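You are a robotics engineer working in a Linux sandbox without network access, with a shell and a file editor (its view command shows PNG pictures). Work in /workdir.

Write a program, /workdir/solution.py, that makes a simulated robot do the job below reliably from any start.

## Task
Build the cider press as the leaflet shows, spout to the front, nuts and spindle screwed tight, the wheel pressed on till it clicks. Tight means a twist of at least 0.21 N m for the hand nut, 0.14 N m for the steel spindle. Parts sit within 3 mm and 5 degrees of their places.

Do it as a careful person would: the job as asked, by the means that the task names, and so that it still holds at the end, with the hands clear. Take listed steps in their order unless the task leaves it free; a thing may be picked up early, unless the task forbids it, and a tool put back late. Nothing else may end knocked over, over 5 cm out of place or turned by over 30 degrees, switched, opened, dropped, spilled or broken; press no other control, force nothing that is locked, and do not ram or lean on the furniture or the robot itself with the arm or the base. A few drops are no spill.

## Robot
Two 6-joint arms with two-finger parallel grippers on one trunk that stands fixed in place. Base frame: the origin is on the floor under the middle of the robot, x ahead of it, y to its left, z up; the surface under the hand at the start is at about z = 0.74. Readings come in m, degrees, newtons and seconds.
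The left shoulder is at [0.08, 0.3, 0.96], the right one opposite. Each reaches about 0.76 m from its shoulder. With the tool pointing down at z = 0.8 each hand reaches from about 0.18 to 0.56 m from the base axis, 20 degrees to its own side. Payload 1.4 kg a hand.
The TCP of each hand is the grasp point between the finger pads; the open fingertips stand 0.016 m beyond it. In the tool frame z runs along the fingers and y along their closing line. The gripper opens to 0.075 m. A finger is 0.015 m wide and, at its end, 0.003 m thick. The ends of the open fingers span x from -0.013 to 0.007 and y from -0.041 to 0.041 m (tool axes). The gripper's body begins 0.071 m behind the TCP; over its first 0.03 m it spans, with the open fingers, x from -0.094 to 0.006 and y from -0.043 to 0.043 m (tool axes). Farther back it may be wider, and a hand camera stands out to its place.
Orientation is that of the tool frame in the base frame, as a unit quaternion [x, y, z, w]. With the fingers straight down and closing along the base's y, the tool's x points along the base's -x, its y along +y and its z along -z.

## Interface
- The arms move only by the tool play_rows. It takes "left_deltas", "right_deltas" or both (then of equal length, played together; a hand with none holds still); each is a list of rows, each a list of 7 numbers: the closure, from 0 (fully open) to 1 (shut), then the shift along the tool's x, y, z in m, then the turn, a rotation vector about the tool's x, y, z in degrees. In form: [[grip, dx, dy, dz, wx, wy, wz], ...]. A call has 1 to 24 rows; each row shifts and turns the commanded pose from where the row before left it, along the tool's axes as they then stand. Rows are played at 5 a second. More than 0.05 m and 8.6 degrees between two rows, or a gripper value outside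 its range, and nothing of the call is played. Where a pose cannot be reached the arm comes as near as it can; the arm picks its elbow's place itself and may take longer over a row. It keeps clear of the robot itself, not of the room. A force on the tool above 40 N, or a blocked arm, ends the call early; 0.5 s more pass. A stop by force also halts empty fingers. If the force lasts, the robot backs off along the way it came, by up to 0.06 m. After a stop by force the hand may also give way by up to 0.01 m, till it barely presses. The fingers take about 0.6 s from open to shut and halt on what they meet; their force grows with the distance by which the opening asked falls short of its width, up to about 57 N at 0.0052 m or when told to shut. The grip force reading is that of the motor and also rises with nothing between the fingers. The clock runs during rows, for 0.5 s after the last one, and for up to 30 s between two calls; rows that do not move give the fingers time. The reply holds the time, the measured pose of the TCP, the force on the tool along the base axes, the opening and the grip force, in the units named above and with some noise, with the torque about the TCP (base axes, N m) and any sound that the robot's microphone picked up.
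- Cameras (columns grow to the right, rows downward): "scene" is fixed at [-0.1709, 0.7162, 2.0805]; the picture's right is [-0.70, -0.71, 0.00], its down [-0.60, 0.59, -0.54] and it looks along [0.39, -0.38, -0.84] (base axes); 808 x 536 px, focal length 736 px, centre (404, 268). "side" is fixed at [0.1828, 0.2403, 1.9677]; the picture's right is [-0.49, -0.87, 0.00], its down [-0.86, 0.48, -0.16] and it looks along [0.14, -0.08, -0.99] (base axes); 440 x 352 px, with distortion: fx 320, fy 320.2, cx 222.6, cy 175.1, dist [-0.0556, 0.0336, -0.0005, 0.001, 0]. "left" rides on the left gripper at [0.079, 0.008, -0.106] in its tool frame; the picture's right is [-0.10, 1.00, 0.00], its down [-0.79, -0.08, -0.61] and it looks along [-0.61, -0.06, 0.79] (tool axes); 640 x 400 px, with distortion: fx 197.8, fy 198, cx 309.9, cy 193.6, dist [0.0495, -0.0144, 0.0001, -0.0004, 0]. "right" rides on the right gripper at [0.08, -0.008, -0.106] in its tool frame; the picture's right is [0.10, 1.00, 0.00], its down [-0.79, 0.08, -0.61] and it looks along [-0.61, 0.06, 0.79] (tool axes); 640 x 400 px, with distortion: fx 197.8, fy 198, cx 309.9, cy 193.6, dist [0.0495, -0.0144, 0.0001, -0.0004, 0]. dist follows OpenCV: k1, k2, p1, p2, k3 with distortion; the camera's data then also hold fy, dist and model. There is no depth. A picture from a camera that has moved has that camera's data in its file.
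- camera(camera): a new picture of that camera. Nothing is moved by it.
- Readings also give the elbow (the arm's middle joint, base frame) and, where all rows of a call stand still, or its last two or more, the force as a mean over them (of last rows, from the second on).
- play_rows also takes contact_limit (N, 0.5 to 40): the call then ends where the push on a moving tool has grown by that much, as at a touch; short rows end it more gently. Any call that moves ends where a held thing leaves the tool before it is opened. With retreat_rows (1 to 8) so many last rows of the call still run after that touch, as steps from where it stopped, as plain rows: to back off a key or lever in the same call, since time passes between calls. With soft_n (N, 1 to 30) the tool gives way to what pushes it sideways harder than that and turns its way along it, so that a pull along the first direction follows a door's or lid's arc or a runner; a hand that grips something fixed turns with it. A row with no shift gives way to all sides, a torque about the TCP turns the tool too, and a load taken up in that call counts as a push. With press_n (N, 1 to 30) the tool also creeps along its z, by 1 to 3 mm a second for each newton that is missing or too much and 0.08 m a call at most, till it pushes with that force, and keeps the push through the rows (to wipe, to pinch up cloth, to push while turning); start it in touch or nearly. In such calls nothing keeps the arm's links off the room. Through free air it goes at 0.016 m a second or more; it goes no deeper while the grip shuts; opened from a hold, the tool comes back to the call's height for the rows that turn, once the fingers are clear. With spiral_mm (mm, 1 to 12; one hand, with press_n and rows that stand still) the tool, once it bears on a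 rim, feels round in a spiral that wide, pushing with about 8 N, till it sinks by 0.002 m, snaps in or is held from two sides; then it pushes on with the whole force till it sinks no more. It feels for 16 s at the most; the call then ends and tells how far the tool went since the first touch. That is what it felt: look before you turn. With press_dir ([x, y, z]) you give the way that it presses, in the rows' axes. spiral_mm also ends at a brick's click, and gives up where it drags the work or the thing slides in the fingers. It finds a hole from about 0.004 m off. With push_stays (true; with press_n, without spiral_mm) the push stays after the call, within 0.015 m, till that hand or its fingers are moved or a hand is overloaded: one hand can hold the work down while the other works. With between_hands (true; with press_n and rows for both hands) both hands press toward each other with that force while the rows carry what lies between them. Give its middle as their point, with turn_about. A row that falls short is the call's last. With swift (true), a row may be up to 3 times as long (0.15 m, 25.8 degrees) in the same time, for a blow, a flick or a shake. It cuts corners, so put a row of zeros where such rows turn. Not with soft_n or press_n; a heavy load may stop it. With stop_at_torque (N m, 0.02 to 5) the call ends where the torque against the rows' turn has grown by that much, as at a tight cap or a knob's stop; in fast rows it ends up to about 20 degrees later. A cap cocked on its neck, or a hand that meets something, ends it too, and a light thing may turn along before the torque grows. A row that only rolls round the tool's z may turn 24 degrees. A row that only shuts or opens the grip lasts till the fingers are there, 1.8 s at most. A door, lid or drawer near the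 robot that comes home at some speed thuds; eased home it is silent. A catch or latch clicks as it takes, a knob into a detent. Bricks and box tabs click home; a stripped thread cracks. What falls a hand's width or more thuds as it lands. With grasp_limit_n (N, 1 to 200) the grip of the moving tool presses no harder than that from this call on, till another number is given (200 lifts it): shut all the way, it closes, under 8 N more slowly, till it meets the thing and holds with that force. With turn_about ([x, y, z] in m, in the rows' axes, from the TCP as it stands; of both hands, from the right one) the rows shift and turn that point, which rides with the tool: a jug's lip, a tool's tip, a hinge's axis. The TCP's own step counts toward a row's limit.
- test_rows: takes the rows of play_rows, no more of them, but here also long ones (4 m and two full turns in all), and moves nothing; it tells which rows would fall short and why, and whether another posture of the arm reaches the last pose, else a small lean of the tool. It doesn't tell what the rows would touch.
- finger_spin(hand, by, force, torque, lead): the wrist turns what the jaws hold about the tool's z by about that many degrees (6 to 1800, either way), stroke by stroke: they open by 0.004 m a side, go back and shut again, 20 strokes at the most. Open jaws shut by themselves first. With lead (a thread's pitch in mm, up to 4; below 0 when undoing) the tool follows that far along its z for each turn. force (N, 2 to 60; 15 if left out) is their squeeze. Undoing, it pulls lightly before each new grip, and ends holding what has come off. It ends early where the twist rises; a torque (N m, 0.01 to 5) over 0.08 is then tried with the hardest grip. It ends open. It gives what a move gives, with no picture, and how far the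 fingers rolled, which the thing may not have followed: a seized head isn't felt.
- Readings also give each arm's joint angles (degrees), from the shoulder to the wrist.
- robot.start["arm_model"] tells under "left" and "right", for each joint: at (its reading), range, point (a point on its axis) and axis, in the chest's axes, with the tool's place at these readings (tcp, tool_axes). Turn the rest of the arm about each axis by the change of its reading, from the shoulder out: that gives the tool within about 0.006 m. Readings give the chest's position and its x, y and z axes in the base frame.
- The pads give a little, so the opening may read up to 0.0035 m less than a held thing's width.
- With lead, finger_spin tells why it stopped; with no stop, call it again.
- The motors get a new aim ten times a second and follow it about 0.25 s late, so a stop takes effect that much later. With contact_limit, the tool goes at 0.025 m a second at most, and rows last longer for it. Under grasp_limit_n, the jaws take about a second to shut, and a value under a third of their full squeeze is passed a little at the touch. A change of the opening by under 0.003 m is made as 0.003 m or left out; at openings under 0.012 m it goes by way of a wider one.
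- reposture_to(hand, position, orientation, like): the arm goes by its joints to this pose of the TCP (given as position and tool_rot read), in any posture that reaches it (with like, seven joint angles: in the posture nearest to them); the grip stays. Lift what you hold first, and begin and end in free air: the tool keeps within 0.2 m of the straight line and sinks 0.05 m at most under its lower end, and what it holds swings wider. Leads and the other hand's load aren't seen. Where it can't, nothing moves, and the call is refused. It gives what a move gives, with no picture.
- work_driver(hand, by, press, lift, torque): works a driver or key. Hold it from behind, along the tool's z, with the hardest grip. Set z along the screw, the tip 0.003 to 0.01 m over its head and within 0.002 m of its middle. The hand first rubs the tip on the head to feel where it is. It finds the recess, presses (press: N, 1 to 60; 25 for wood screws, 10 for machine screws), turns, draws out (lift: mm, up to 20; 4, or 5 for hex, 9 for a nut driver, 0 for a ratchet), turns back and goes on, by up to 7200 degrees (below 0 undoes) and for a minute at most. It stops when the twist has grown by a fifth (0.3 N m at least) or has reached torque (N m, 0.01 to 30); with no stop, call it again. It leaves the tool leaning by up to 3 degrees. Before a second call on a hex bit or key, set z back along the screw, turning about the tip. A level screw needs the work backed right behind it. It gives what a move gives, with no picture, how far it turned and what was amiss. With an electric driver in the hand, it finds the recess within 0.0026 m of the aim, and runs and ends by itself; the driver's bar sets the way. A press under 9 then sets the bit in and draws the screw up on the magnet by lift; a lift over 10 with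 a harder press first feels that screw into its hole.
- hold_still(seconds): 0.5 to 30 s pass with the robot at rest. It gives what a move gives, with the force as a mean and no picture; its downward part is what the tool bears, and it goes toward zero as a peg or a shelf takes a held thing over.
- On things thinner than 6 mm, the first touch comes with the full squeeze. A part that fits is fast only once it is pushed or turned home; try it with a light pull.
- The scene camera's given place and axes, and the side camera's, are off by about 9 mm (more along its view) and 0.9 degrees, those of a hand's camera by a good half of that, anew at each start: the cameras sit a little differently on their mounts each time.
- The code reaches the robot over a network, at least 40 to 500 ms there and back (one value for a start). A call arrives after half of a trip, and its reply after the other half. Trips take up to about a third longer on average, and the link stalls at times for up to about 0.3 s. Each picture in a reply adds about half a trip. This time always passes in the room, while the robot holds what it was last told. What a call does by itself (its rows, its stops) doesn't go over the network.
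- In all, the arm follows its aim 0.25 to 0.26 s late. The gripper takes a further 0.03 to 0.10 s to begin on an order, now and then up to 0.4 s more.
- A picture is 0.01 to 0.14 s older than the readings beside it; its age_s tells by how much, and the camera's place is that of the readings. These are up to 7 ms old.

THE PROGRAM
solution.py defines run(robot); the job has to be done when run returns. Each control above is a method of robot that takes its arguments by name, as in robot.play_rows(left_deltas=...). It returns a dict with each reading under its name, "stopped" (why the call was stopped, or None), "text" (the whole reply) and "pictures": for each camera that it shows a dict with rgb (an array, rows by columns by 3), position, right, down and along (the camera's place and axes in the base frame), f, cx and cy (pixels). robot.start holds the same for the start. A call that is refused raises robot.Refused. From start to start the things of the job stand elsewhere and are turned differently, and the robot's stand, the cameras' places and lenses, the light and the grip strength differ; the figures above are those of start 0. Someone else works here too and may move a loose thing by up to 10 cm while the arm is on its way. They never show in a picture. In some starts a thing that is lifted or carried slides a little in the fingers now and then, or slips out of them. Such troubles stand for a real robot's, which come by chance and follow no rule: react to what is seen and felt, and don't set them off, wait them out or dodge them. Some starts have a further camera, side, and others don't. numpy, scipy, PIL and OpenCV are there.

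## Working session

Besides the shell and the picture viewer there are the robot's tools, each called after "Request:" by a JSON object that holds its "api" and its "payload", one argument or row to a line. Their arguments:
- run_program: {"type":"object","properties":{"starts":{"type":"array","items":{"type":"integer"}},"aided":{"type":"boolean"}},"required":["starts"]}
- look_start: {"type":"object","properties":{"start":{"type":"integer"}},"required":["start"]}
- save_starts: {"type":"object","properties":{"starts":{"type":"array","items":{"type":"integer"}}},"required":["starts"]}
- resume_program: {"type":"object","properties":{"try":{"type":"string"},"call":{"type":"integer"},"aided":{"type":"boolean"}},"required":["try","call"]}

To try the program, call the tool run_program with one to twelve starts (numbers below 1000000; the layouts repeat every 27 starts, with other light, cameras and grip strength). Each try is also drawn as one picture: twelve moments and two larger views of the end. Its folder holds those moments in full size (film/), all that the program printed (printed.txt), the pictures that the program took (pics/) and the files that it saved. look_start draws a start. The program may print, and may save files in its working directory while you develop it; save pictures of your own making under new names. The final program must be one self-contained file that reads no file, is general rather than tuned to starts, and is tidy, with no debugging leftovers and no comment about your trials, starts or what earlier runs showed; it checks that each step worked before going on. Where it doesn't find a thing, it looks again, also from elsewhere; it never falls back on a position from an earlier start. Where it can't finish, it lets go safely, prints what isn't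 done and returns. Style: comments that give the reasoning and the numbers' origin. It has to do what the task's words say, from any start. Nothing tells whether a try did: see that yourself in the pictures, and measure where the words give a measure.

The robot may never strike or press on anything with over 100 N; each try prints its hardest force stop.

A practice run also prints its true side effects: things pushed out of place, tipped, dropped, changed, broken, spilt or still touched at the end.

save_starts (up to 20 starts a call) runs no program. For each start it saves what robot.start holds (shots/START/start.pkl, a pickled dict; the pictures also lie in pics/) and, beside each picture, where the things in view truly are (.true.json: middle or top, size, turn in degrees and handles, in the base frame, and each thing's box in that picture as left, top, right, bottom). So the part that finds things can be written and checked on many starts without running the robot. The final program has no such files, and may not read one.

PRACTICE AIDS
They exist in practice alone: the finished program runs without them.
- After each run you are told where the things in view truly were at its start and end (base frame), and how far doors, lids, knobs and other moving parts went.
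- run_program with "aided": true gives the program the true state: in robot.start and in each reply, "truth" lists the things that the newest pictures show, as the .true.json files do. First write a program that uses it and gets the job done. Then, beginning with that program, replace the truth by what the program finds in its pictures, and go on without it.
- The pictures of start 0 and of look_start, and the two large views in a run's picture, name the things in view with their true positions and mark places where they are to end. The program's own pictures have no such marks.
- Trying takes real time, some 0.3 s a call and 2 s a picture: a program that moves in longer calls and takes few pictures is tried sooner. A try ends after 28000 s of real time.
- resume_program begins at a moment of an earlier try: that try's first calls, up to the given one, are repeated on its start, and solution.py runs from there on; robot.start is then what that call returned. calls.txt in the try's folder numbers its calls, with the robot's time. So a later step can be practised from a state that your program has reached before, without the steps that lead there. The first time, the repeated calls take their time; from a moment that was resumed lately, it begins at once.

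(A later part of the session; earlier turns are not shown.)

```bash
cd /workdir/dev; cat src/85_handling.py src/90_building.py
```

```text
# --------------------------------------------------------------------------------------
# Taking parts and setting them into their seats.
# --------------------------------------------------------------------------------------

# The narrowest lead-ins take about a millimetre.
AIM = 0.0008


# A stretch of the way into a seat: the part's poses in the seat's frame, the height that a point of the part
# has to get under, and another point by which the part is guided already.
Stage = collections.namedtuple("Stage", "poses gate point pivot", defaults=(np.zeros(3), None))


class Seat:
    """A part's place on another thing, in mm.

    The two first meet when the part is `entry` over that place, and the last edge that can stop it is `lip` over it.
    From `free` over it the part is guided well enough to slide home by its weight.  There it can shift by `play`
    and lean by `sway` degrees.  A part that `spins` fits in any turn.
    """

    def __init__(self, kind, on, pose, entry, lip=16, free=0, play=0.4, sway=0.3, spins=False, thread=None):
        self.kind, self.on, self.relative = kind, on, scaled(pose, MM)
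        self.entry, self.free, self.play, self.sway = entry * MM, free * MM, play * MM, sway
        self.gate = (free + min(entry, lip)) / 2 * MM
        self.spins, self.thread = spins, thread
        self.turns = turn_z(np.arange(ROUND) * 360 / ROUND) if spins else kind.alike
        self.rise = self.entry - self.free + ABOVE
        # The part that is meant for it, and the turn in which that goes in.
        self.thing, self.turn = None, np.eye(4)
        self.done, self.failures, self.regrip = False, 0, False

    def pose(self, height=0.0):
        return moved(self.on.pose @ self.relative @ self.turn, height * UP)

    def site(self, arm, scene):
        firm = np.array([not grip.in_passing for grip in holds_of(self.kind)[0]])
        return Site(arm, self.kind, self.pose(self.free), self.rise, scene, firm, self.turns)

    def misfit(self, thing):
        """The step from the seat to the thing, in the turn in which it is nearest."""
        steps = to_step(inverse(self.pose() @ self.turns) @ thing.place())
        return steps[size(steps[:, 3:]).argmin()]

    def has(self, thing):
        """Whether a thing has passed the seat's mouth."""
        off = self.misfit(thing)
        return off[2] < self.gate and size(off[:2]) < 0.004 + self.play and size(off[3:5]) < 12

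    def fits(self, thing):
        """Whether a thing is home, as far as a picture tells: to about 2 mm and 2.5 degrees."""
        off = self.misfit(thing)
        return self.has(thing) and off[2] < 0.0022 and size(off[3:5]) < 2.5 + 1.5 * self.sway

    def stages(self, side):
        """The way in.  A long part leans, so that its end on this side goes first."""

        def at(height, lean=0.0, aside=0.0):
            return shift(side * aside, 0, height) @ turn_y(side * lean)

        mouth, home = self.entry, Stage([at(self.free)], self.gate)
        if self.kind is STAVE:
            # The ends of a slot have no lead-in, so a stave goes in by one corner and then slides to that end.
            return [Stage([at(mouth - 0.001, 2.5, -0.002), at(mouth - 0.004, 2, 0.0007), at(self.free)], self.gate)]
        if self.kind is BEAM:
            # The wrist cannot aim both holes at once.  Each degree of lean sets them 2.1 mm off the middle's height.
            hole = np.array([side * ROD_Y * MM, 0, 0])
            return [Stage([at(mouth + 0.0043, 2.5), at(mouth - 0.0027, 2.5)], mouth - 0.0035, hole),
                    Stage([at(mouth - 0.0123, 2)], mouth - 0.0035, -hole, hole), home]
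        if mouth - self.free < 0.01:
            return [Stage([at(mouth - 0.001), at(self.free)], self.gate)]
        # A part that is sent far beyond an edge on which it has caught only slides off or tips.
        return [Stage([at(mouth - 0.001), at(mouth - 0.008)], mouth - 0.0035), home]

    def offset(self, thing, point):
        """Where a point of a thing is, from its place in the seat."""
        return apply(inverse(self.pose()) @ thing.place(), point) - point


class Handler(Bench):
    seats = ()

    def next_seat(self):
        return next((seat for seat in self.seats if not seat.done), None)

    def look_at_held(self, thing, slide=1.0):
        """See how a thing sits between the fingers, in which it may have slid."""
        self.world.loosen(thing, slide * SLIDE)
        self.look(thing.holder)
        if thing.holder.is_empty():
            raise Trouble(f"the {thing.kind.name} has slipped out of the fingers")

    def cross_check(self, thing):
        """Let the other camera see a held thing from the side.  Its own hardly tells how far off it is."""
        other, shots = self.world.other(thing.holder), []
        self.world.loosen(thing, 1.5 * SLIDE)
        if thing.kind is PAN:
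            self.world.loosen_about_foot(thing, SPUN)
        for _ in range(2):
            shots.append(self.view(other, thing.middle(), 0.19 + 0.6 * thing.kind.shape.radius,
                                   [shot.joints for shot in shots], thing.holder.camera()[:3, 3]))
            if shots[-1] is None:
                break
            self.world.absorb(shots[-1])
            self.report("cross", thing, self.next_seat(), other)
            if thing.points > 15 and thing.match > thing.least + 0.15:
                break
        self.park(other)
        self.look_at_held(thing, 0)

    def reach_for(self, thing, arm, grip, hold):
        """Bring the open fingers round a thing, looking on the way.  `hold` is the tool's pose in its frame."""

        def tool(back):
            return thing.place() @ hold @ shift(z=-back)

        if thing.holder is None:
            self.park(self.world.other(arm))
        self.go(arm, arm.joints_to(tool(STANDOFF)), grip.opening)
        if thing.holder is None and not thing.seated:
            self.world.loosen(thing.carrier(), NUDGED)
        for back in (STANDOFF, 0.02, 0):
            if back < STANDOFF:
                arm.follow(arm.line(tool(back)), 0.5)
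                arm.settle(tool(back), 0.0012)
            self.look(arm)
            if not thing.confirmed() and thing.points > (20 if back == STANDOFF else 30):
                raise missing(thing)
        arm.settle(tool(0), AIM)
        arm.grip = grip

    def shut_on(self, thing, arm, force=200):
        arm.set_fingers(0, grasp_limit_n=force)
        if arm.is_empty() or not -0.0045 < arm.width - arm.grip.width < 0.0035:
            thing.lost = thing.holder is None
            raise Trouble(f"the fingers closed to {arm.width / MM:.0f} mm on the {thing.kind.name}")

    def take(self, thing, site, hold):
        """Grip a thing in the given way, lift it, and see how it sits between the fingers."""
        arm, giver, kind = site.arm, thing.holder, thing.kind
        if giver is arm:
            return
        grips, holds = holds_of(kind)
        grip, turn = grips[hold], kind.alike[site.turn[hold]]
        self.reach_for(thing, arm, grip, turn @ holds[hold])
        self.shut_on(thing, arm)
        # The pads bring the gripped faces square to the closing line and to its middle.
        faces = inverse(arm.tool()) @ thing.place() @ turn @ grip.pose
        square = from_step(np.r_[0, 0, 0, np.degrees(np.cross(faces[:3, 1], [0, np.sign(faces[1, 1]), 0]))])
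        faces = moved(square @ moved(faces, -faces[:3, 3]), faces[:3, 3] * [1, 0, 1])
        self.world.put(thing, faces @ inverse(turn @ grip.pose), GRIPPED, holder=arm)
        thing.seated = False
        if giver is None:
            arm.follow(arm.line(moved(arm.tool(), site.rise * UP)), 0.3, free=False)
        else:
            # The taker has to bear the weight before the giver opens.
            arm.push([0])
            self.back_off(giver)
        # A stave's foot is hard to tell from the rack behind it.
        if kind is not STAVE:
            self.look_at_held(thing, 0)

    def back_off(self, arm):
        arm.set_fingers(arm.grip.opening)
        arm.follow(arm.line(arm.tool() @ shift(z=-STANDOFF)), 0.5)

    def turn_costs(self, thing, seat):
        """What it costs to seat a thing as it is held, for each turn in which it fits."""
        arm, tools = thing.holder, seat.pose(seat.free) @ seat.turns @ inverse(thing.pose)
        costs = effort(arm, thing.kind, tools, np.repeat(arm.grip, len(tools)), seat.pose(seat.free), seat.rise,
                       self.obstacles(arm), -0.2)
        if not np.isfinite(costs.min()):
            raise BadHold(f"the {thing.kind.name} cannot be brought to its place as it is held")
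        return costs

    def carry_to(self, thing, seat):
        """Carry a held thing to above its seat, in the best of the turns in which it fits there."""
        arm = thing.holder
        self.park(self.world.other(arm))
        seat.turn = seat.turn @ seat.turns[self.turn_costs(thing, seat).argmin()]
        self.go(arm, arm.joints_to(seat.pose(seat.free + seat.rise) @ inverse(thing.pose)))

    def hover(self, thing, seat, stage):
        """Bring a held thing to where the shoulder alone will lower it to a stage's first pose.  Returns whether it got there."""
        arm = thing.holder
        for attempt in range(6):
            point = apply(thing.pose, stage.point)
            tool = arm.raised(seat.pose() @ stage.poses[0] @ inverse(thing.pose), point, 0.0055)
            if not arm.settle(tool, AIM, point, 0.0022, lenience=1 + 0.12 * attempt):
                break
            if attempt and size(apply(tool, point) - apply(arm.tool(), point)) > 0.006:
                return False
            self.look_at_held(thing, 0)
        return True

    def enter(self, thing, seat, stages):
        """Lower a hovering thing through the stages, coaxing it where it catches.  Returns whether it went in."""
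        arm, first = thing.holder, stages[0]
        start = arm.tool()
        for stage in stages:
            for pose in stage.poses:
                stop = seat.pose() @ pose @ inverse(thing.pose)
                if pose is first.poses[0]:
                    point = apply(thing.pose, first.point)
                    stop = arm.raised(start, point, (apply(stop, point) - apply(start, point))[2])
                # A joint that is turned back at once overshoots, so the way goes on from where the thing has got to.
                if arm.tool()[2, 3] > stop[2, 3] - 0.002:
                    arm.follow(arm.line(stop, start), 0.08 + 2 * size((stop - start)[:3, 3]), free=False)
                start = stop
                self.report("down", thing, seat)
            if not self.has_passed(thing, seat, stage):
                if size(seat.offset(thing, stage.point)[:2]) > 0.008 + seat.play:
                    return False
                self.coax(thing, seat, stage)
                if not self.has_passed(thing, seat, stage):
                    return False
                start = arm.tool()
        return seat.has(thing)

    def look_at_seat(self, thing, seat):
        """See how a held thing stands in its seat.  Touching the pan may have shifted that."""
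        if seat.on.kind in (PAN, RING):
            self.world.loosen(self.world.all_of(PAN)[0], CREEP)
        self.look_at_held(thing, 0.5)
        self.report("look", thing, seat)

    def has_passed(self, thing, seat, stage):
        self.look_at_seat(thing, seat)
        off = seat.offset(thing, stage.point)
        return off[2] < stage.gate and size(off[:2]) < 0.004 + seat.play

    def coax(self, thing, seat, stage):
        """Rub a thing that has caught over its seat with a light push, most widely along the camera's line of sight."""
        arm, turns = thing.holder, np.linspace(0, 1, 21)[1:, None]
        spiral = turn_z(900 * turns[:, 0])[:, :3, 0] * np.minimum(np.minimum(2.5 * turns, 1), 8 * (1 - turns))
        pose = seat.pose() @ stage.poses[-1]
        pose = moved(pose, (apply(thing.place(), stage.point) - apply(pose, stage.point)) * UP)
        if stage.pivot is None:
            sight = (pose - arm.camera())[:3, 3]
            poses = moved(pose, apply(turn_z(np.degrees(np.arctan2(sight[1], sight[0]))), spiral * (0.0035, 0.002, 0)))
        else:
            poses = pose @ shift(*stage.pivot) @ turn_z(1.3 * spiral[:, 0]) @ shift(*-stage.pivot)
        arm.follow(arm.joints_to(moved(poses, -0.003 * turns * UP) @ inverse(thing.pose)), 0.05, free=False, press=1.5)
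        arm.push([0.7])

    def insert(self, thing, seat):
        """Get a held thing into its seat.  Where that fails, lift it, look at it from two sides and aim anew."""
        arm = thing.holder
        for attempt in range(5):
            self.look_at_held(thing)
            if attempt or thing.kind in (NUT, SPINDLE, WHEEL) or not thing.confirmed():
                self.cross_check(thing)
            self.turn_costs(thing, seat)
            # The far end goes first, where the wrist's give takes it anyway, unless that overstretches the arm.
            far = np.copysign(1, (thing.place() - arm.links()[3])[:3, 3] @ seat.pose()[:3, 0])
            stages = seat.stages(min((far, -far), key=lambda side: 0.6 * (side != far) + strain(
                arm.joints_to(seat.pose(0.006) @ seat.stages(side)[0].poses[0] @ inverse(thing.pose)))))
            there = self.hover(thing, seat, stages[0])
            self.report("hover", thing, seat)
            if there and self.enter(thing, seat, stages):
                return
            rise = seat.entry + 0.008 - seat.offset(thing, stages[0].point)[2]
            arm.follow(arm.line(moved(arm.tool(), max(rise, 0.004 if there else 0.015) * UP)), 0.15, free=False)
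            arm.pin()
        raise BadHold(f"the {thing.kind.name} did not go into its seat")

    def off_axis(self, pose):
        return (pose - self.base.pose)[:3, 3] * [1, 1, 0]

    def centre(self, thing, seat):
        """Bring a held thing onto the axis of the press, within the play of its seat, just short of resting there."""
        arm = thing.holder
        for attempt in range(5):
            off = seat.misfit(thing)
            if size(self.off_axis(thing.place())) < 0.0007 + 0.00015 * attempt and off[2] < seat.free + 0.002:
                return
            home = thing.place() @ inverse(from_step(off))
            goal = moved(home, seat.free * UP - self.off_axis(home))
            arm.settle(goal @ inverse(thing.pose), 0.0005, thing.pose[:3, 3], 0.0015, 2, free=False)
            self.look_at_seat(thing, seat)

    def press_home(self, thing):
        """Push ever harder till a click is heard.  Push fits take up to 25 N, and the joints' friction about 5.

        A push ends within its call, since the robot takes itself for blocked where a call ends with one.
        """
        arm = thing.holder
        joints = arm.joints
        for force in (15, 21, 26, 31, 36):
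            arm.push([*np.linspace(0, force, 11)[1:], force, force, *np.linspace(force, 0, 10)], joints)
            self.report("press %d" % force, thing, None)
            if any(sound in arm.sounds for sound in ("snap", "click")):
                return
        raise BadHold(f"the {thing.kind.name} did not click")

    def let_go(self, thing, seat):
        """Open the hand, draw it back, and see that the thing sits as it should."""
        arm = thing.holder
        # Like turns cannot be told apart, so the part's frame may as well be that of its seat.
        seat.turn = seat.turn @ turn_z(yaw_of(inverse(seat.pose()) @ thing.place())) if seat.spins else np.eye(4)
        self.world.put(thing, seat.pose(), ASKEW, on=seat.on)
        self.back_off(arm)
        for _ in itertools.chain([self.look(arm)], itertools.islice(self.views_of(thing.middle(), 0.25, []), 3)):
            self.report("left", thing, seat, arm)
            if thing.confirmed() and seat.fits(thing):
                play, twist = seat.play + 0.0002, 90 if seat.spins else 1.5
                self.world.tie(thing, seat.on, seat.misfit(thing), (play, play, 0.0005, seat.sway, seat.sway, twist))
                thing.seated = True
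                return
            self.world.loosen(thing, ASKEW)
        raise Trouble(f"the {thing.kind.name} sits askew") if thing.confirmed() else missing(thing)
# --------------------------------------------------------------------------------------
# The job, step by step as on the leaflet.
# --------------------------------------------------------------------------------------

# A part with this much play or more is set onto the axis of the press by sight.
ROOMY = 0.0009
# How many mishaps one part may have before the job is given up.
PATIENCE = 10


class Builder(Screwer):
    def plan(self):
        """The seats in the leaflet's order.  Heights follow from the parts' sizes, the lead-ins from their edges."""
        base = self.base
        pan, ring, hoop, beam, spindle = (self.world.all_of(kind)[0] for kind in (PAN, RING, HOOP, BEAM, SPINDLE))
        # The hoop takes the top 12 mm of the staves.
        hoop_z = SLOT_FLOOR + STAVE_TOP - 12
        # The pan's spout goes between two pins 16 mm high, then its bowl between four studs 9 mm high.
        return [Seat(PAN, base, shift(z=PLATE_TOP), entry=16, lip=9, free=2, play=2),
                Seat(RING, pan, shift(z=PAN_FLOOR), entry=8, free=2.5, play=0.9),
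                *(Seat(STAVE, ring, turn_z(45 * k) @ shift(60.4, 0, SLOT_FLOOR) @ turn_z(90), entry=16, free=8, sway=2)
                  for k in range(8)),
                Seat(HOOP, ring, shift(z=hoop_z), entry=12, free=3, play=3),
                Seat(RAM, hoop, shift(z=BOSS_TOP - PAN_FLOOR - hoop_z), entry=101, free=3, play=3),
                Seat(BEAM, base, shift(z=SHOULDER_Z) @ turn_z(90), entry=ROD_TOP - SHOULDER_Z, free=3),
                # A nut slides 10.5 mm down its rod before it bites, the spindle 25.5 mm down its hole.
                *(Seat(NUT, base, shift(0, y, ROD_TOP - 10.5), entry=11.2, spins=True,
                       thread=Thread(1.25, SHOULDER_Z + BEAM_TOP, 0.21)) for y in (-ROD_Y, ROD_Y)),
                Seat(SPINDLE, beam, shift(z=BEAM_TOP - 25.5), entry=25.5, free=5, spins=True,
                     thread=Thread(1.75, PLATE_TOP + BOSS_TOP + RAM_TOP + 1, 0.14)),
                Seat(WHEEL, spindle, shift(z=66.7), entry=11.6, free=3, spins=True)]

    def order_staves(self):
        """Sort the staves' seats so that none bars the way to a later one.

        The order is found from its end: last comes the seat that is easiest with all the others filled.
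        """
        seats = [seat for seat in self.seats if seat.kind is STAVE]
        first = self.seats.index(seats[0])
        takes = np.array([[self.site_of(stave, seats[0], arm).cost for arm in self.arms] for stave in self.world.all_of(STAVE)])
        while seats:
            last = min(seats, key=lambda seat: self.costs_to(
                seat, takes, self.world.scene() + [(STAVE.shape, other.pose()) for other in seats if other is not seat]).mean())
            seats.remove(last)
            self.seats[first + len(seats)] = last
        self.report(" ".join("%d" % (round(yaw_of(seat.relative) / 45 - 2) % 8) for seat in self.seats if seat.kind is STAVE), None, None, self.arms[0])

    def true_up(self, thing):
        """Take a seated part again and centre it, if it has come to rest near the 3 mm that are allowed."""
        seat = next(seat for seat in self.seats if seat.thing is thing)
        for _ in range(2):
            if size(self.off_axis(thing.pose)) > 0.0018:
                self.fetch([thing], seat)
                self.centre(thing, seat)
                self.let_go(thing, seat)

    def fit(self, seat):
        """Bring a part into its seat, from whatever state an earlier mishap has left it in."""
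        if seat.thing is None or not (seat.thing.seated and seat.has(seat.thing)):
            loose = [each for each in self.world.all_of(seat.kind) if not each.seated]
            thing = self.fetch([each for each in loose if each.holder or seat.has(each)][:1] or loose, seat)
            if not seat.has(thing):
                thing.holder.sounds = ""
                self.carry_to(thing, seat)
                self.insert(thing, seat)
            if seat.play >= ROOMY:
                self.centre(thing, seat)
            if seat.kind is WHEEL:
                self.press_home(thing)
            self.let_go(thing, seat)
        if seat.thread:
            self.screw(seat.thing, seat.thread, seat.failures)
        if seat.kind is RAM:
            self.true_up(seat.on)
        if seat.play >= ROOMY:
            self.true_up(seat.thing)
        if seat.kind is RING:
            self.order_staves()
        seat.done = True

    def recover(self):
        """Find out what the hands still hold, and get them clear."""
        for arm in self.arms:
            thing = arm.held
            arm.note(arm.robot.hold_still(seconds=1))
            if thing is not None and arm.is_empty():
                self.world.put(thing, moved(thing.kind.rests[0], thing.middle() * [1, 1, 0] + TABLE_Z * UP), ROLLING)
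                thing.lost = thing.fallen = True
            if not self.is_parked(arm):
                self.get_clear(arm)

    def look_for_strays(self):
        """Find the things that pictures have not shown in their places.  Staves are loose till the hoop is on."""
        hoop, = self.world.all_of(HOOP)
        for thing in self.world.things:
            loose = not thing.seated or (thing.kind is STAVE and not hoop.seated)
            if thing.holder is None and thing is not self.base and (thing.lost or (loose and thing.misses > 1)):
                self.find(thing)
        for seat in self.seats:
            seat.done = seat.done and seat.thing.seated

    def build(self):
        troubled = False
        while seat := self.next_seat():
            try:
                if troubled:
                    self.recover()
                self.look_for_strays()
                self.fit(seat := self.next_seat())
                troubled = False
            except Trouble as trouble:
                print(f"While fitting the {seat.kind.name}: {trouble}.")
                troubled, seat.regrip = True, isinstance(trouble, BadHold)
                seat.failures += 3 if isinstance(trouble, NoWay) else 1
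                if seat.failures > PATIENCE:
                    raise

    def leave(self):
        """Put down what is still held, and take the hands away."""
        for arm in self.arms:
            with contextlib.suppress(Trouble):
                if arm.held is not None:
                    self.put_aside(arm.held)
            with contextlib.suppress(Trouble):
                self.park(arm)


def run(robot):
    builder = Builder(robot)
    try:
        builder.survey()
        builder.seats = builder.plan()
        builder.build()
        print("The cider press is built.")
    except (Trouble, robot.Refused) as trouble:
        left = [seat.kind.name for seat in builder.seats if not seat.done]
        print(f"Given up: {trouble}.  Not done: {', '.join(left) or 'all of it'}.")
    builder.leave()
```

```bash
cd /workdir/dev; cat src/87_fetching.py src/88_screwing.py src/75_holds.py
```

```text
# --------------------------------------------------------------------------------------
# Getting a part into a hand with a hold that suits its seat: at once, after setting it down
# elsewhere, from the other hand, or after drawing it within reach.
# --------------------------------------------------------------------------------------

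# What a second grip counts for, on top of the costs of its postures.
DETOUR = 3.0
# Where a fingertip sinks in behind the wall of a ring, or behind the wheel's rim between two spokes, in mm.
HOOKS = {RING: apply(turn_z(np.arange(0, 360, 5)), [(40, 0, 18)]), HOOP: apply(turn_z(np.arange(0, 360, 5)), [(40, 0, 15.5)]),
         WHEEL: apply(turn_z(np.arange(30, 360, 60)), [(26, 0, 6)])}


class Fetcher(Handler):
    def has_room(self, thing, pose, gap):
        """Whether a thing can lie at this pose: on the table, and this far from all else."""
        points = apply(pose, thing.kind.shape.cloud)
        return ((points[:, :2] @ self.table[:, :2].T + self.table[:, 2]).max() < 0.01
                and gaps_to(points, self.world.scene([thing]), gap).min() > gap)

    def stopovers(self, thing, takes, gives):
        """Seats in which a thing can wait: free slots of the ring for a stave, then places on the table with room."""
        if thing.kind is STAVE:
            yield from (seat for seat in self.seats if seat.kind is STAVE and not any(map(seat.has, self.world.all_of(STAVE)))
                        and seat is not self.next_seat())
        spots = self.rng.uniform((0.25, -0.6, TABLE_Z), (0.6, 0.75, TABLE_Z), (1500, 3))
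        # Both arms that are to work there should find it at a handy distance, about 0.36 m.
        far = sum(np.min([np.abs(size((spots - shoulder(site.arm.hand)[:3, 3])[:, :2]) - 0.36) for site in sites], 0) ** 2
                  for sites in (takes, gives))
        poses = moved(turn_z(self.rng.uniform(0, 360, len(spots))) @ thing.kind.rests[0], spots)
        order = np.argsort(far + self.rng.uniform(0, 0.01, len(spots)))
        for pose in itertools.islice((pose for pose in poses[order] if self.has_room(thing, pose, 0.02)), 30):
            yield Seat(thing.kind, self.base, scaled(inverse(self.base.pose) @ pose, 1 / MM), entry=12)

    def by_stopover(self, thing, takes, gives):
        """The best way to set a thing down for another hold: its cost, and what does it."""
        kind, scene, ways = thing.kind, self.world.scene([thing]), [(np.inf, None, None, None)]
        for stop in self.stopovers(thing, takes, gives):
            leaves = [Site(take.arm, kind, stop.pose(), kind.rise, scene, np.isfinite(take.cost)) for take in takes]
            if any(np.isfinite(leave.cost.min()) for leave in leaves):
                onward = min((Site(give.arm, kind, stop.pose(), kind.rise, scene, np.isfinite(give.cost)).cost + give.cost).min()
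                             for give in gives)
                ways += [((take.cost + leave.cost).min() + onward, take, leave, stop) for take, leave in zip(takes, leaves)]
        cost, take, leave, stop = min(ways, key=lambda way: way[0])

        def do():
            self.take(thing, take, (take.cost + leave.cost).argmin())
            self.set_down(thing, stop)

        return cost + DETOUR, do

    def set_down(self, thing, seat):
        arm = thing.holder
        self.carry_to(thing, seat)
        if seat in self.seats:
            self.insert(thing, seat)
            self.let_go(thing, seat)
            thing.seated = False
            return
        self.look_at_held(thing)
        arm.follow(arm.line(seat.pose(-0.002) @ inverse(thing.pose)), 0.12, free=False)
        off = (thing.place() - seat.pose())[:3, 3]
        if off[2] > 0.006:
            raise Trouble(f"the {thing.kind.name} did not come down to the table")
        self.world.put(thing, moved(seat.pose(), off * [1, 1, 0]), SET_DOWN if lean_of(seat.pose()) < 5 else ROLLING)
        self.back_off(arm)
        self.look(arm)

    def offers(self, thing, take, give):
        """Promising ways to hold a thing out to the other hand: a rough cost, the hold, and the posture."""
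        (grips, holds), giver, count = holds_of(thing.kind), take.arm, 60
        seconds = self.rng.permutation(np.argsort(give.cost)[:min(np.isfinite(give.cost).sum(), 150)])[:60]
        wanted = (thing.kind.alike[self.rng.integers(thing.kind.turns, size=(2, len(seconds)))] @ holds[seconds]).reshape(-1, 4, 4)
        body, scene = (-0.02, 0, -0.08, 1), self.world.scene([thing])
        for grip, _ in itertools.product(thing.kind.grips, range(5)):
            first = np.where(grips == grip, take.cost + self.rng.uniform(0, 3, len(holds)), np.inf).argmin()
            if grips[first] is grip and np.isfinite(take.cost[first]):
                tools = leaning(self.rng.uniform((0.3, -0.1, 0.98), (0.44, 0.1, 1.12), (count, 3)),
                                -SIDE[giver.hand] * self.rng.uniform(10, 100, count), self.rng.uniform(30, 110, count),
                                self.rng.uniform(-110, 110, count))
                joints, carried = giver.joints_to(tools), (thing.kind.shape, inverse(holds[first]))
                # The hands' bodies need room, and the part's weight should not swing it between the pads.
                crowded = 12 * np.exp(-(size(wanted @ body - holds[first] @ body) / 0.1) ** 2)
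                others = strain(joints_for(give.arm.hand, (tools @ carried[1])[:, None] @ wanted))
                lever = np.cross(apply(carried[1], thing.kind.shape.middle), tools[:, 2, :3])[:, 1]
                own = take.cost[first] + strain(joints) + 150 * thing.kind.mass * np.abs(lever)
                rough = own + (others + crowded + np.tile(give.cost[seconds], 2)).min(1)
                k = rough.argmin()
                if np.isfinite(rough[k]) and clearance(giver, joints[[k]], grip.width, scene, 0.02, carried)[0] > 1:
                    yield rough[k], own[k], take, first, joints[k], give

    def by_hand(self, thing, takes, gives):
        """The best way to pass a thing from one hand to the other: its cost, and what does it."""
        kind, (grips, holds), best = thing.kind, holds_of(thing.kind), (np.inf,)
        offers = [offer for take in takes for give in gives if take.arm is not give.arm
                  for offer in self.offers(thing, take, give)]
        for _, own, take, first, joints, give in sorted(offers, key=lambda offer: offer[0])[:40]:
            pose = take.arm.tool(joints) @ inverse(holds[first])
            if own + give.cost.min() < best[0]:
                cost = own + self.meeting(thing, pose, take.arm, joints, grips[first], give)[0]
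                best = min(best, (cost, take, first, pose, give), key=lambda way: way[0])

        def do():
            _, take, first, pose, give = best
            giver = take.arm
            self.take(thing, take, first)
            turn = kind.alike[size(to_step(thing.pose @ kind.alike @ holds[first])[:, 3:]).argmin()]
            self.park(give.arm)
            self.go(giver, giver.joints_to(pose @ inverse(thing.pose @ turn)))
            self.look_at_held(thing)
            cost, retake, second = self.meeting(thing, thing.place(), giver, giver.joints, giver.grip, give)
            if not np.isfinite(cost):
                raise Trouble(f"the other hand cannot get at the {kind.name}")
            self.take(thing, retake, second)

        return best[0] + DETOUR, do

    def meeting(self, thing, pose, giver, joints, grip, give):
        """Cost, site and hold for taking a thing out of a hand, which has to open and draw back afterwards."""
        scene = self.world.scene([thing]) + giver.outline(joints, grip.width) + giver.outline(joints, grip.opening)[:1] \
            + giver.outline(giver.joints_to(giver.tool(joints) @ shift(z=-STANDOFF)), grip.opening)
        retake = Site(give.arm, thing.kind, pose, 0, scene, np.isfinite(give.cost))
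        costs = retake.cost + give.cost
        return costs.min(), retake, costs.argmin()

    def draw_near(self, thing):
        """Draw a ring or wheel that is out of reach toward a shoulder, with the shut fingers laid over its near wall."""
        arm = min(self.arms, key=lambda arm: size(thing.middle() - shoulder(arm.hand)[:3, 3]))
        scene, heading, count = self.world.scene([thing]), heading_to(arm.hand, thing.middle()), 600
        pulls = [-length * turn_z(heading + aside)[:3, 0] for length in (0.11, 0.08, 0.05) for aside in (0, -15, 15, -30, 30)]
        pull = next((pull for pull in pulls if all(self.has_room(thing, moved(thing.pose, part * pull), 0.008)
                                                  for part in (0.5, 0.75, 1))), None)
        if pull is None or thing.kind not in HOOKS or lean_of(thing.pose) > 5:
            raise NoWay(f"the {thing.kind.name} is out of reach")
        tip = max(apply(thing.pose, HOOKS[thing.kind][:, 0] * MM), key=lambda tip: tip @ pull)
        tilts = self.rng.uniform(40, 68, count)
        tools = leaning(tip, heading + self.rng.uniform(-15, 15, count), tilts, self.rng.uniform(-110, 110, count)) \
            @ shift(z=-FINGER[0, 0] * MM)
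        costs = 0.1 * tilts
        for by in (-0.004 * UP, 0.025 * UP, pull - 0.004 * UP):
            joints = arm.joints_to(moved(tools, by))
            costs = costs + strain(joints) + np.where(clearance(arm, joints, 0, scene) > 0.8, 0, np.inf)
        if not np.isfinite(costs.min()):
            raise NoWay(f"the {thing.kind.name} is out of reach")
        hook = inverse(thing.pose) @ tools[costs.argmin()]
        self.report("hook tilt %.0f cost %.1f" % (tilts[costs.argmin()], costs.min()), None, None, arm)
        self.park(self.world.other(arm))
        self.go(arm, arm.joints_to(moved(thing.pose @ hook, 0.025 * UP)), 0)
        self.look(arm)
        arm.follow(arm.line(thing.pose @ hook), 0.15, free=False)
        start, tool = thing.pose, arm.tool()
        arm.follow([arm.joints], free=False, press=3)
        arm.follow(arm.line(moved(tool, pull), tool), 0.2, free=False, press=3)
        drawn = (arm.tool() - tool)[:3, 3] * [1, 1, 0]
        arm.follow(arm.line(moved(arm.tool(), 0.04 * UP)), 0.3, free=False)
        self.world.put(thing, moved(start, drawn), (0.012, 0.012, 0.0001, 0.05, 0.05, 12))
        self.look(arm)

    def put_aside(self, thing):
        """Set a held thing down wherever it can be."""
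        take, kind, scene = InHand(thing), thing.kind, self.world.scene([thing])
        for stop in self.stopovers(thing, [take], [take]):
            if np.isfinite(Site(take.arm, kind, stop.pose(), kind.rise, scene, np.isfinite(take.cost)).cost.min()):
                return self.set_down(thing, stop)
        raise NoWay(f"there is no place to set the {kind.name} down")

    def site_of(self, thing, seat, arm, chosen=None):
        """Where an arm takes a thing.  One that is in its seat already is only just lifted."""
        if thing.holder is arm:
            return InHand(thing)
        rise = 0.002 if seat.has(thing) else thing.kind.rise
        return Site(arm, thing.kind, thing.pose, rise, self.world.scene([thing]), chosen)

    def missed_later(self, things, seat):
        """For each of some like things, what it costs to fill the other seats of their kind without it."""
        later = [other for other in self.seats if other.kind is seat.kind and other is not seat and not other.done]
        if len(things) == 1 or not later:
            return dict.fromkeys(things, 0)
        takes, table = np.array([[self.site_of(thing, seat, arm).cost for arm in self.arms] for thing in things]), []
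        for k, other in enumerate(later):
            scene = self.world.scene() + [(seat.kind.shape, before.pose()) for before in [seat] + later[:k]]
            # The later a seat comes, the fewer things will still stand in each other's way.
            table.append(self.costs_to(other, takes, scene) * 0.85 ** (k + 1))
        tables = [np.delete(table, k, 1) for k in range(len(things))]
        return {thing: rest[linear_sum_assignment(rest)].sum() for thing, rest in zip(things, tables)}

    def costs_to(self, seat, takes, scene):
        """The cost of bringing each of some things to a seat, given that of taking it for each arm and hold."""
        gives = np.array([seat.site(arm, scene).cost for arm in self.arms])
        return np.minimum((takes + gives).min((1, 2)), min(gives.min(), 100) + 3 * DETOUR)

    def fetch(self, things, seat):
        """Take one of these like things with a hold that suits the seat.  Returns it."""
        kind, later = things[0].kind, self.missed_later(things, seat)
        for _ in range(5):
            arms = [things[0].holder] if things[0].holder else self.arms
            gives = [seat.site(arm, self.world.scene(things[:len(things) == 1])) for arm in self.arms]
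            gives, ways = [give for give in gives if np.isfinite(give.cost.min())], [(np.inf, np.inf, None, None)]
            if not gives:
                raise NoWay(f"the place of the {kind.name} is out of reach")
            for thing, give in itertools.product(things, [give for give in gives if give.arm in arms]):
                take = self.site_of(thing, seat, give.arm, np.isfinite(give.cost))
                # After a mishap another hold may do better, and one that has just failed is given up.
                costs = take.cost + give.cost + self.rng.uniform(0, min(seat.failures, 3), len(take.cost))
                costs += np.inf if thing.holder is not None and seat.regrip else 0
                ways.append((costs.min() + later[thing], costs.min(), thing,
                             functools.partial(self.take, thing, take, costs.argmin())))
            _, cost, thing, do = min(ways, key=lambda way: way[0])
            self.report("direct %s %.1f" % (kind.name, cost), None, None, self.arms[0])
            if cost > AWKWARD and not (seat.has(things[0]) and np.isfinite(cost)):
                sites = {thing: [self.site_of(thing, seat, arm) for arm in arms] for thing in things}
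                handy = min(things, key=lambda thing: min(site.cost.min() for site in sites[thing]) + later[thing])
                takes = [site for site in sites[handy] if np.isfinite(site.cost.min())]
                detours = (self.by_hand, self.by_stopover) if kind in (STAVE, BEAM) else (self.by_stopover, self.by_hand)
                for detour in detours if takes else ():
                    other = detour(handy, takes, gives)
                    self.report("%s %.1f" % (detour.__name__, other[0]), None, None, self.arms[0])
                    if other[0] < cost:
                        (cost, do), thing = other, handy
                    if cost < 2 * AWKWARD:
                        break
                if np.isinf(cost):
                    thing, do = handy, functools.partial(self.put_aside if handy.holder else self.draw_near, handy)
            seat.thing, seat.regrip, things = thing, False, [thing]
            do()
            if thing.holder is not None:
                return thing
        raise NoWay(f"no hold was found for the {kind.name}")
# --------------------------------------------------------------------------------------
# Screwing.  An upright tool does not reach the threads, so the leaning hand swings round them.
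# --------------------------------------------------------------------------------------

# A grip of 25 N slips at about 0.5 N m, so a stroke that runs into the seat does no harm.
RUNNING_GRIP = 25
# How far a part on its thread may be off what a stroke should have made of it.
STROKE = (0.0001, 0.0001, 0.0004, 0.1, 0.1, 3)


class Thread:
    """Pitch, and height on the base at which the part comes to bear, in mm; the twist that is asked for in N m."""

    def __init__(self, pitch, home, tight):
        self.pitch, self.home = pitch * MM, home * MM
        # The joints' friction alone reads as up to 0.1 N m, and the twist should hold with half to spare.
        self.reading = 1.5 * tight + 0.12


class Screwer(Fetcher):
    def best_stroke(self, thing, travel, whim):
        """The arm, hold and length for strokes that can go on till the part has sunk by `travel`."""
        kind, (grips, holds), strokes = thing.kind, holds_of(thing.kind), []
        for arm in self.arms:
            site = Site(arm, kind, moved(thing.pose, -travel * UP), travel, self.world.scene([thing]), grips == grips[0])
            costs = site.costs + self.rng.uniform(0, whim, site.costs.shape)
            # A stroke ends on a like turn of the part, so that the next grip meets two flats again.
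            for count in range(1, 1 + kind.turns * 135 // 360):
                costs = np.maximum(site.costs, np.roll(costs, 1, 0))
                turn, hold = np.unravel_index(costs.argmin(), costs.shape)
                length = count * 360 / kind.turns
                strokes.append((costs.min() + 200 / length, arm, kind.alike[turn] @ holds[hold], length))
        cost, arm, hold, length = min(strokes, key=lambda stroke: stroke[0])
        if not np.isfinite(cost):
            raise NoWay(f"no hand can turn the {kind.name}")
        return arm, hold, length

    def screw(self, thing, thread, whim):
        """Turn a part down its thread, and on till it is tight."""

        def to_go():
            return (inverse(self.base.pose) @ thing.pose)[2, 3] - thread.home

        def arc(start, end):
            yaws = np.linspace(start, end, 2 + int(abs(end - start) / 7))[1:]
            return arm.joints_to(thing.pose @ turn_z(-yaws) @ shift(z=-thread.pitch * yaws / 360 * (end > start)) @ hold)

        arm, hold, length = self.best_stroke(thing, max(to_go(), 0.001), whim)
        self.reach_for(thing, arm, thing.kind.grips[0], hold)
        lead, first = thread.pitch * length / 360, thing.pose
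        self.report("strokes %s %d tilt %d" % (arm.hand, length, lean_of(hold @ turn_x(180))), thing, None, arm)
        for stroke in range(int(max(to_go(), 0) / lead + 900 / length)):
            # A picture tells the height to about 1.5 mm.  Near the seat the twist is felt every few degrees.
            near, turned, twist = to_go() < lead + 0.0017 + 0.001 * whim, 0, 0
            # The part lags the hand a little.  Every stroke ends at the same place, so that this does not add up.
            end = length + yaw_of(inverse(first) @ thing.pose)
            self.shut_on(thing, arm, 200 if near else RUNNING_GRIP)
            while turned < end and twist < thread.reading:
                further = min(turned + (end if not near else 10 if twist < 0.1 else 5), end)
                arm.follow(arc(turned, further), free=False, press=1.5 * (stroke < 3))
                turned, twist = further, arm.reply[arm.hand + "_torque"][2]
                self.report("turn %d %.1f %.2f %.1f" % (stroke, turned, twist, to_go() / MM), thing, None, arm)
            if twist >= thread.reading:
                arm.push([0])
                thing.pose = thing.pose @ turn_z(-turned) @ shift(z=-thread.pitch * turned / 360)
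                self.back_off(arm)
                self.world.loosen(thing, STROKE)
                self.look(arm)
                if to_go() > 0.003:
                    raise Trouble(f"the {thing.kind.name} sticks {to_go() / MM:.0f} mm above its seat")
                return
            arm.set_fingers(arm.grip.opening)
            thing.pose = thing.pose @ turn_z(length - end) @ shift(z=-lead)
            arm.follow(arc(length, 0))
            arm.pin()
            self.world.loosen(thing, STROKE)
            self.look(arm)
            arm.settle(thing.pose @ hold, 0.0015, tries=2)
        raise Trouble(f"the {thing.kind.name} did not get tight")
# --------------------------------------------------------------------------------------
# Choosing how to hold a part.  Upright the tool reaches only 0.49 m, so it has to lean, and it
# can lean only about the closing line.  A hold must suit both ends of the part's way.
# --------------------------------------------------------------------------------------

# A hand comes in along its fingers from this far.
STANDOFF = 0.04
# A part is carried to this far above where it meets its seat.
ABOVE = 0.012
# Above this cost a way is cramped enough to be worth setting the part down for another hold.
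AWKWARD = 7.0


@functools.cache
def holds_of(kind):
    """Every way to hold a kind of part: the grip of each, and the tool's pose in the part's frame."""
    turns = (turn_y(np.arange(0, 360, 3))[:, None] @ turn_z(np.array([0, 180]))).reshape(-1, 4, 4)
    return np.repeat(kind.grips, len(turns)), np.concatenate([grip.pose @ turns @ shift(z=-grip.depth) for grip in kind.grips])


def lean_cost(tools):
    """The more a tool leans, the longer is the lever of a downward push on its soft wrist."""
    return 0.3 * (lean_of(tools @ turn_x(180)) / 45) ** 2


def effort(arm, kind, tools, grips, pose, rise, scene, enough=0.15):
    """Cost of each tool pose at a part that has this pose: coming in, backing off, shutting, and lifting by `rise`."""
    cost = lean_cost(tools) + [grip.cost / 2 for grip in grips]
    hardest, least = np.zeros(len(tools)), np.full(len(tools), np.inf)
    for back, up, shut in ((0, 0, False), (0, 0, True), (STANDOFF, 0, False), (0, rise, True),
                           (STANDOFF / 2, 0, False), (0, rise / 2, True)):
        left = np.flatnonzero(np.isfinite(hardest) & (least > enough))
        if not len(left):
            break
        joints = arm.joints_to(moved(tools[left] @ shift(z=-back), up * UP))
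        # A command that stands 0.06 m off the tool to bear the part ends a call.
        burden = droop(arm.hand, joints, kind.mass * shut, apply(pose, kind.shape.middle)) / 0.055
        hardest[left] = np.maximum(hardest[left], strain(joints) + burden ** 6)
        for grip in set(grips[left]):
            own = np.isfinite(hardest[left]) & (grips[left] == grip)
            if own.any():
                room = clearance(arm, joints[own], grip.width if shut else grip.opening,
                                 scene + [(kind.shape, pose)] * (not shut))
                least[left[own]] = np.minimum(least[left[own]], room)
    cramped = 2 * np.maximum(1.6 - least, 0) ** 2 + 12 * np.maximum(0.6 - least, 0)
    return np.where(least > enough, cost + hardest + cramped, np.inf)


class Site:
    """A pose at which an arm takes or leaves a part, with the cost and the part's best turn for each hold."""

    def __init__(self, arm, kind, pose, rise, scene, chosen=None, turns=None):
        grips, holds = holds_of(kind)
        self.arm, self.pose, self.rise = arm, pose, rise
        tools = (pose @ (kind.alike if turns is None else turns))[:, None] @ holds
        # The calibration shifts the joints by a few degrees at most, so the plain model can sort out the rest.
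        plain = joints_for(arm.hand, tools)
        worth = ((plain > LOW - 2) & (plain < HIGH + 2)).all(-1) & (plain[..., 2] > STRAIGHT + 0.1)
        turn, hold = np.nonzero(worth if chosen is None else worth & chosen)
        self.costs = np.full(worth.shape, np.inf)
        self.costs[turn, hold] = effort(arm, kind, tools[turn, hold], grips[hold], pose, rise, scene)
        self.cost, self.turn = self.costs.min(0), self.costs.argmin(0)


class InHand:
    """Stands in for the site at which to take a part that is held already."""

    def __init__(self, thing):
        self.arm, kind = thing.holder, thing.kind
        steps = to_step((thing.pose @ kind.alike[:, None] @ holds_of(kind)[1]).reshape(-1, 4, 4))
        off = (size(steps[:, :3]) + 0.002 * size(steps[:, 3:])).reshape(kind.turns, -1).min(0)
        self.cost = np.where(off == off.min(), 0, np.inf)
```

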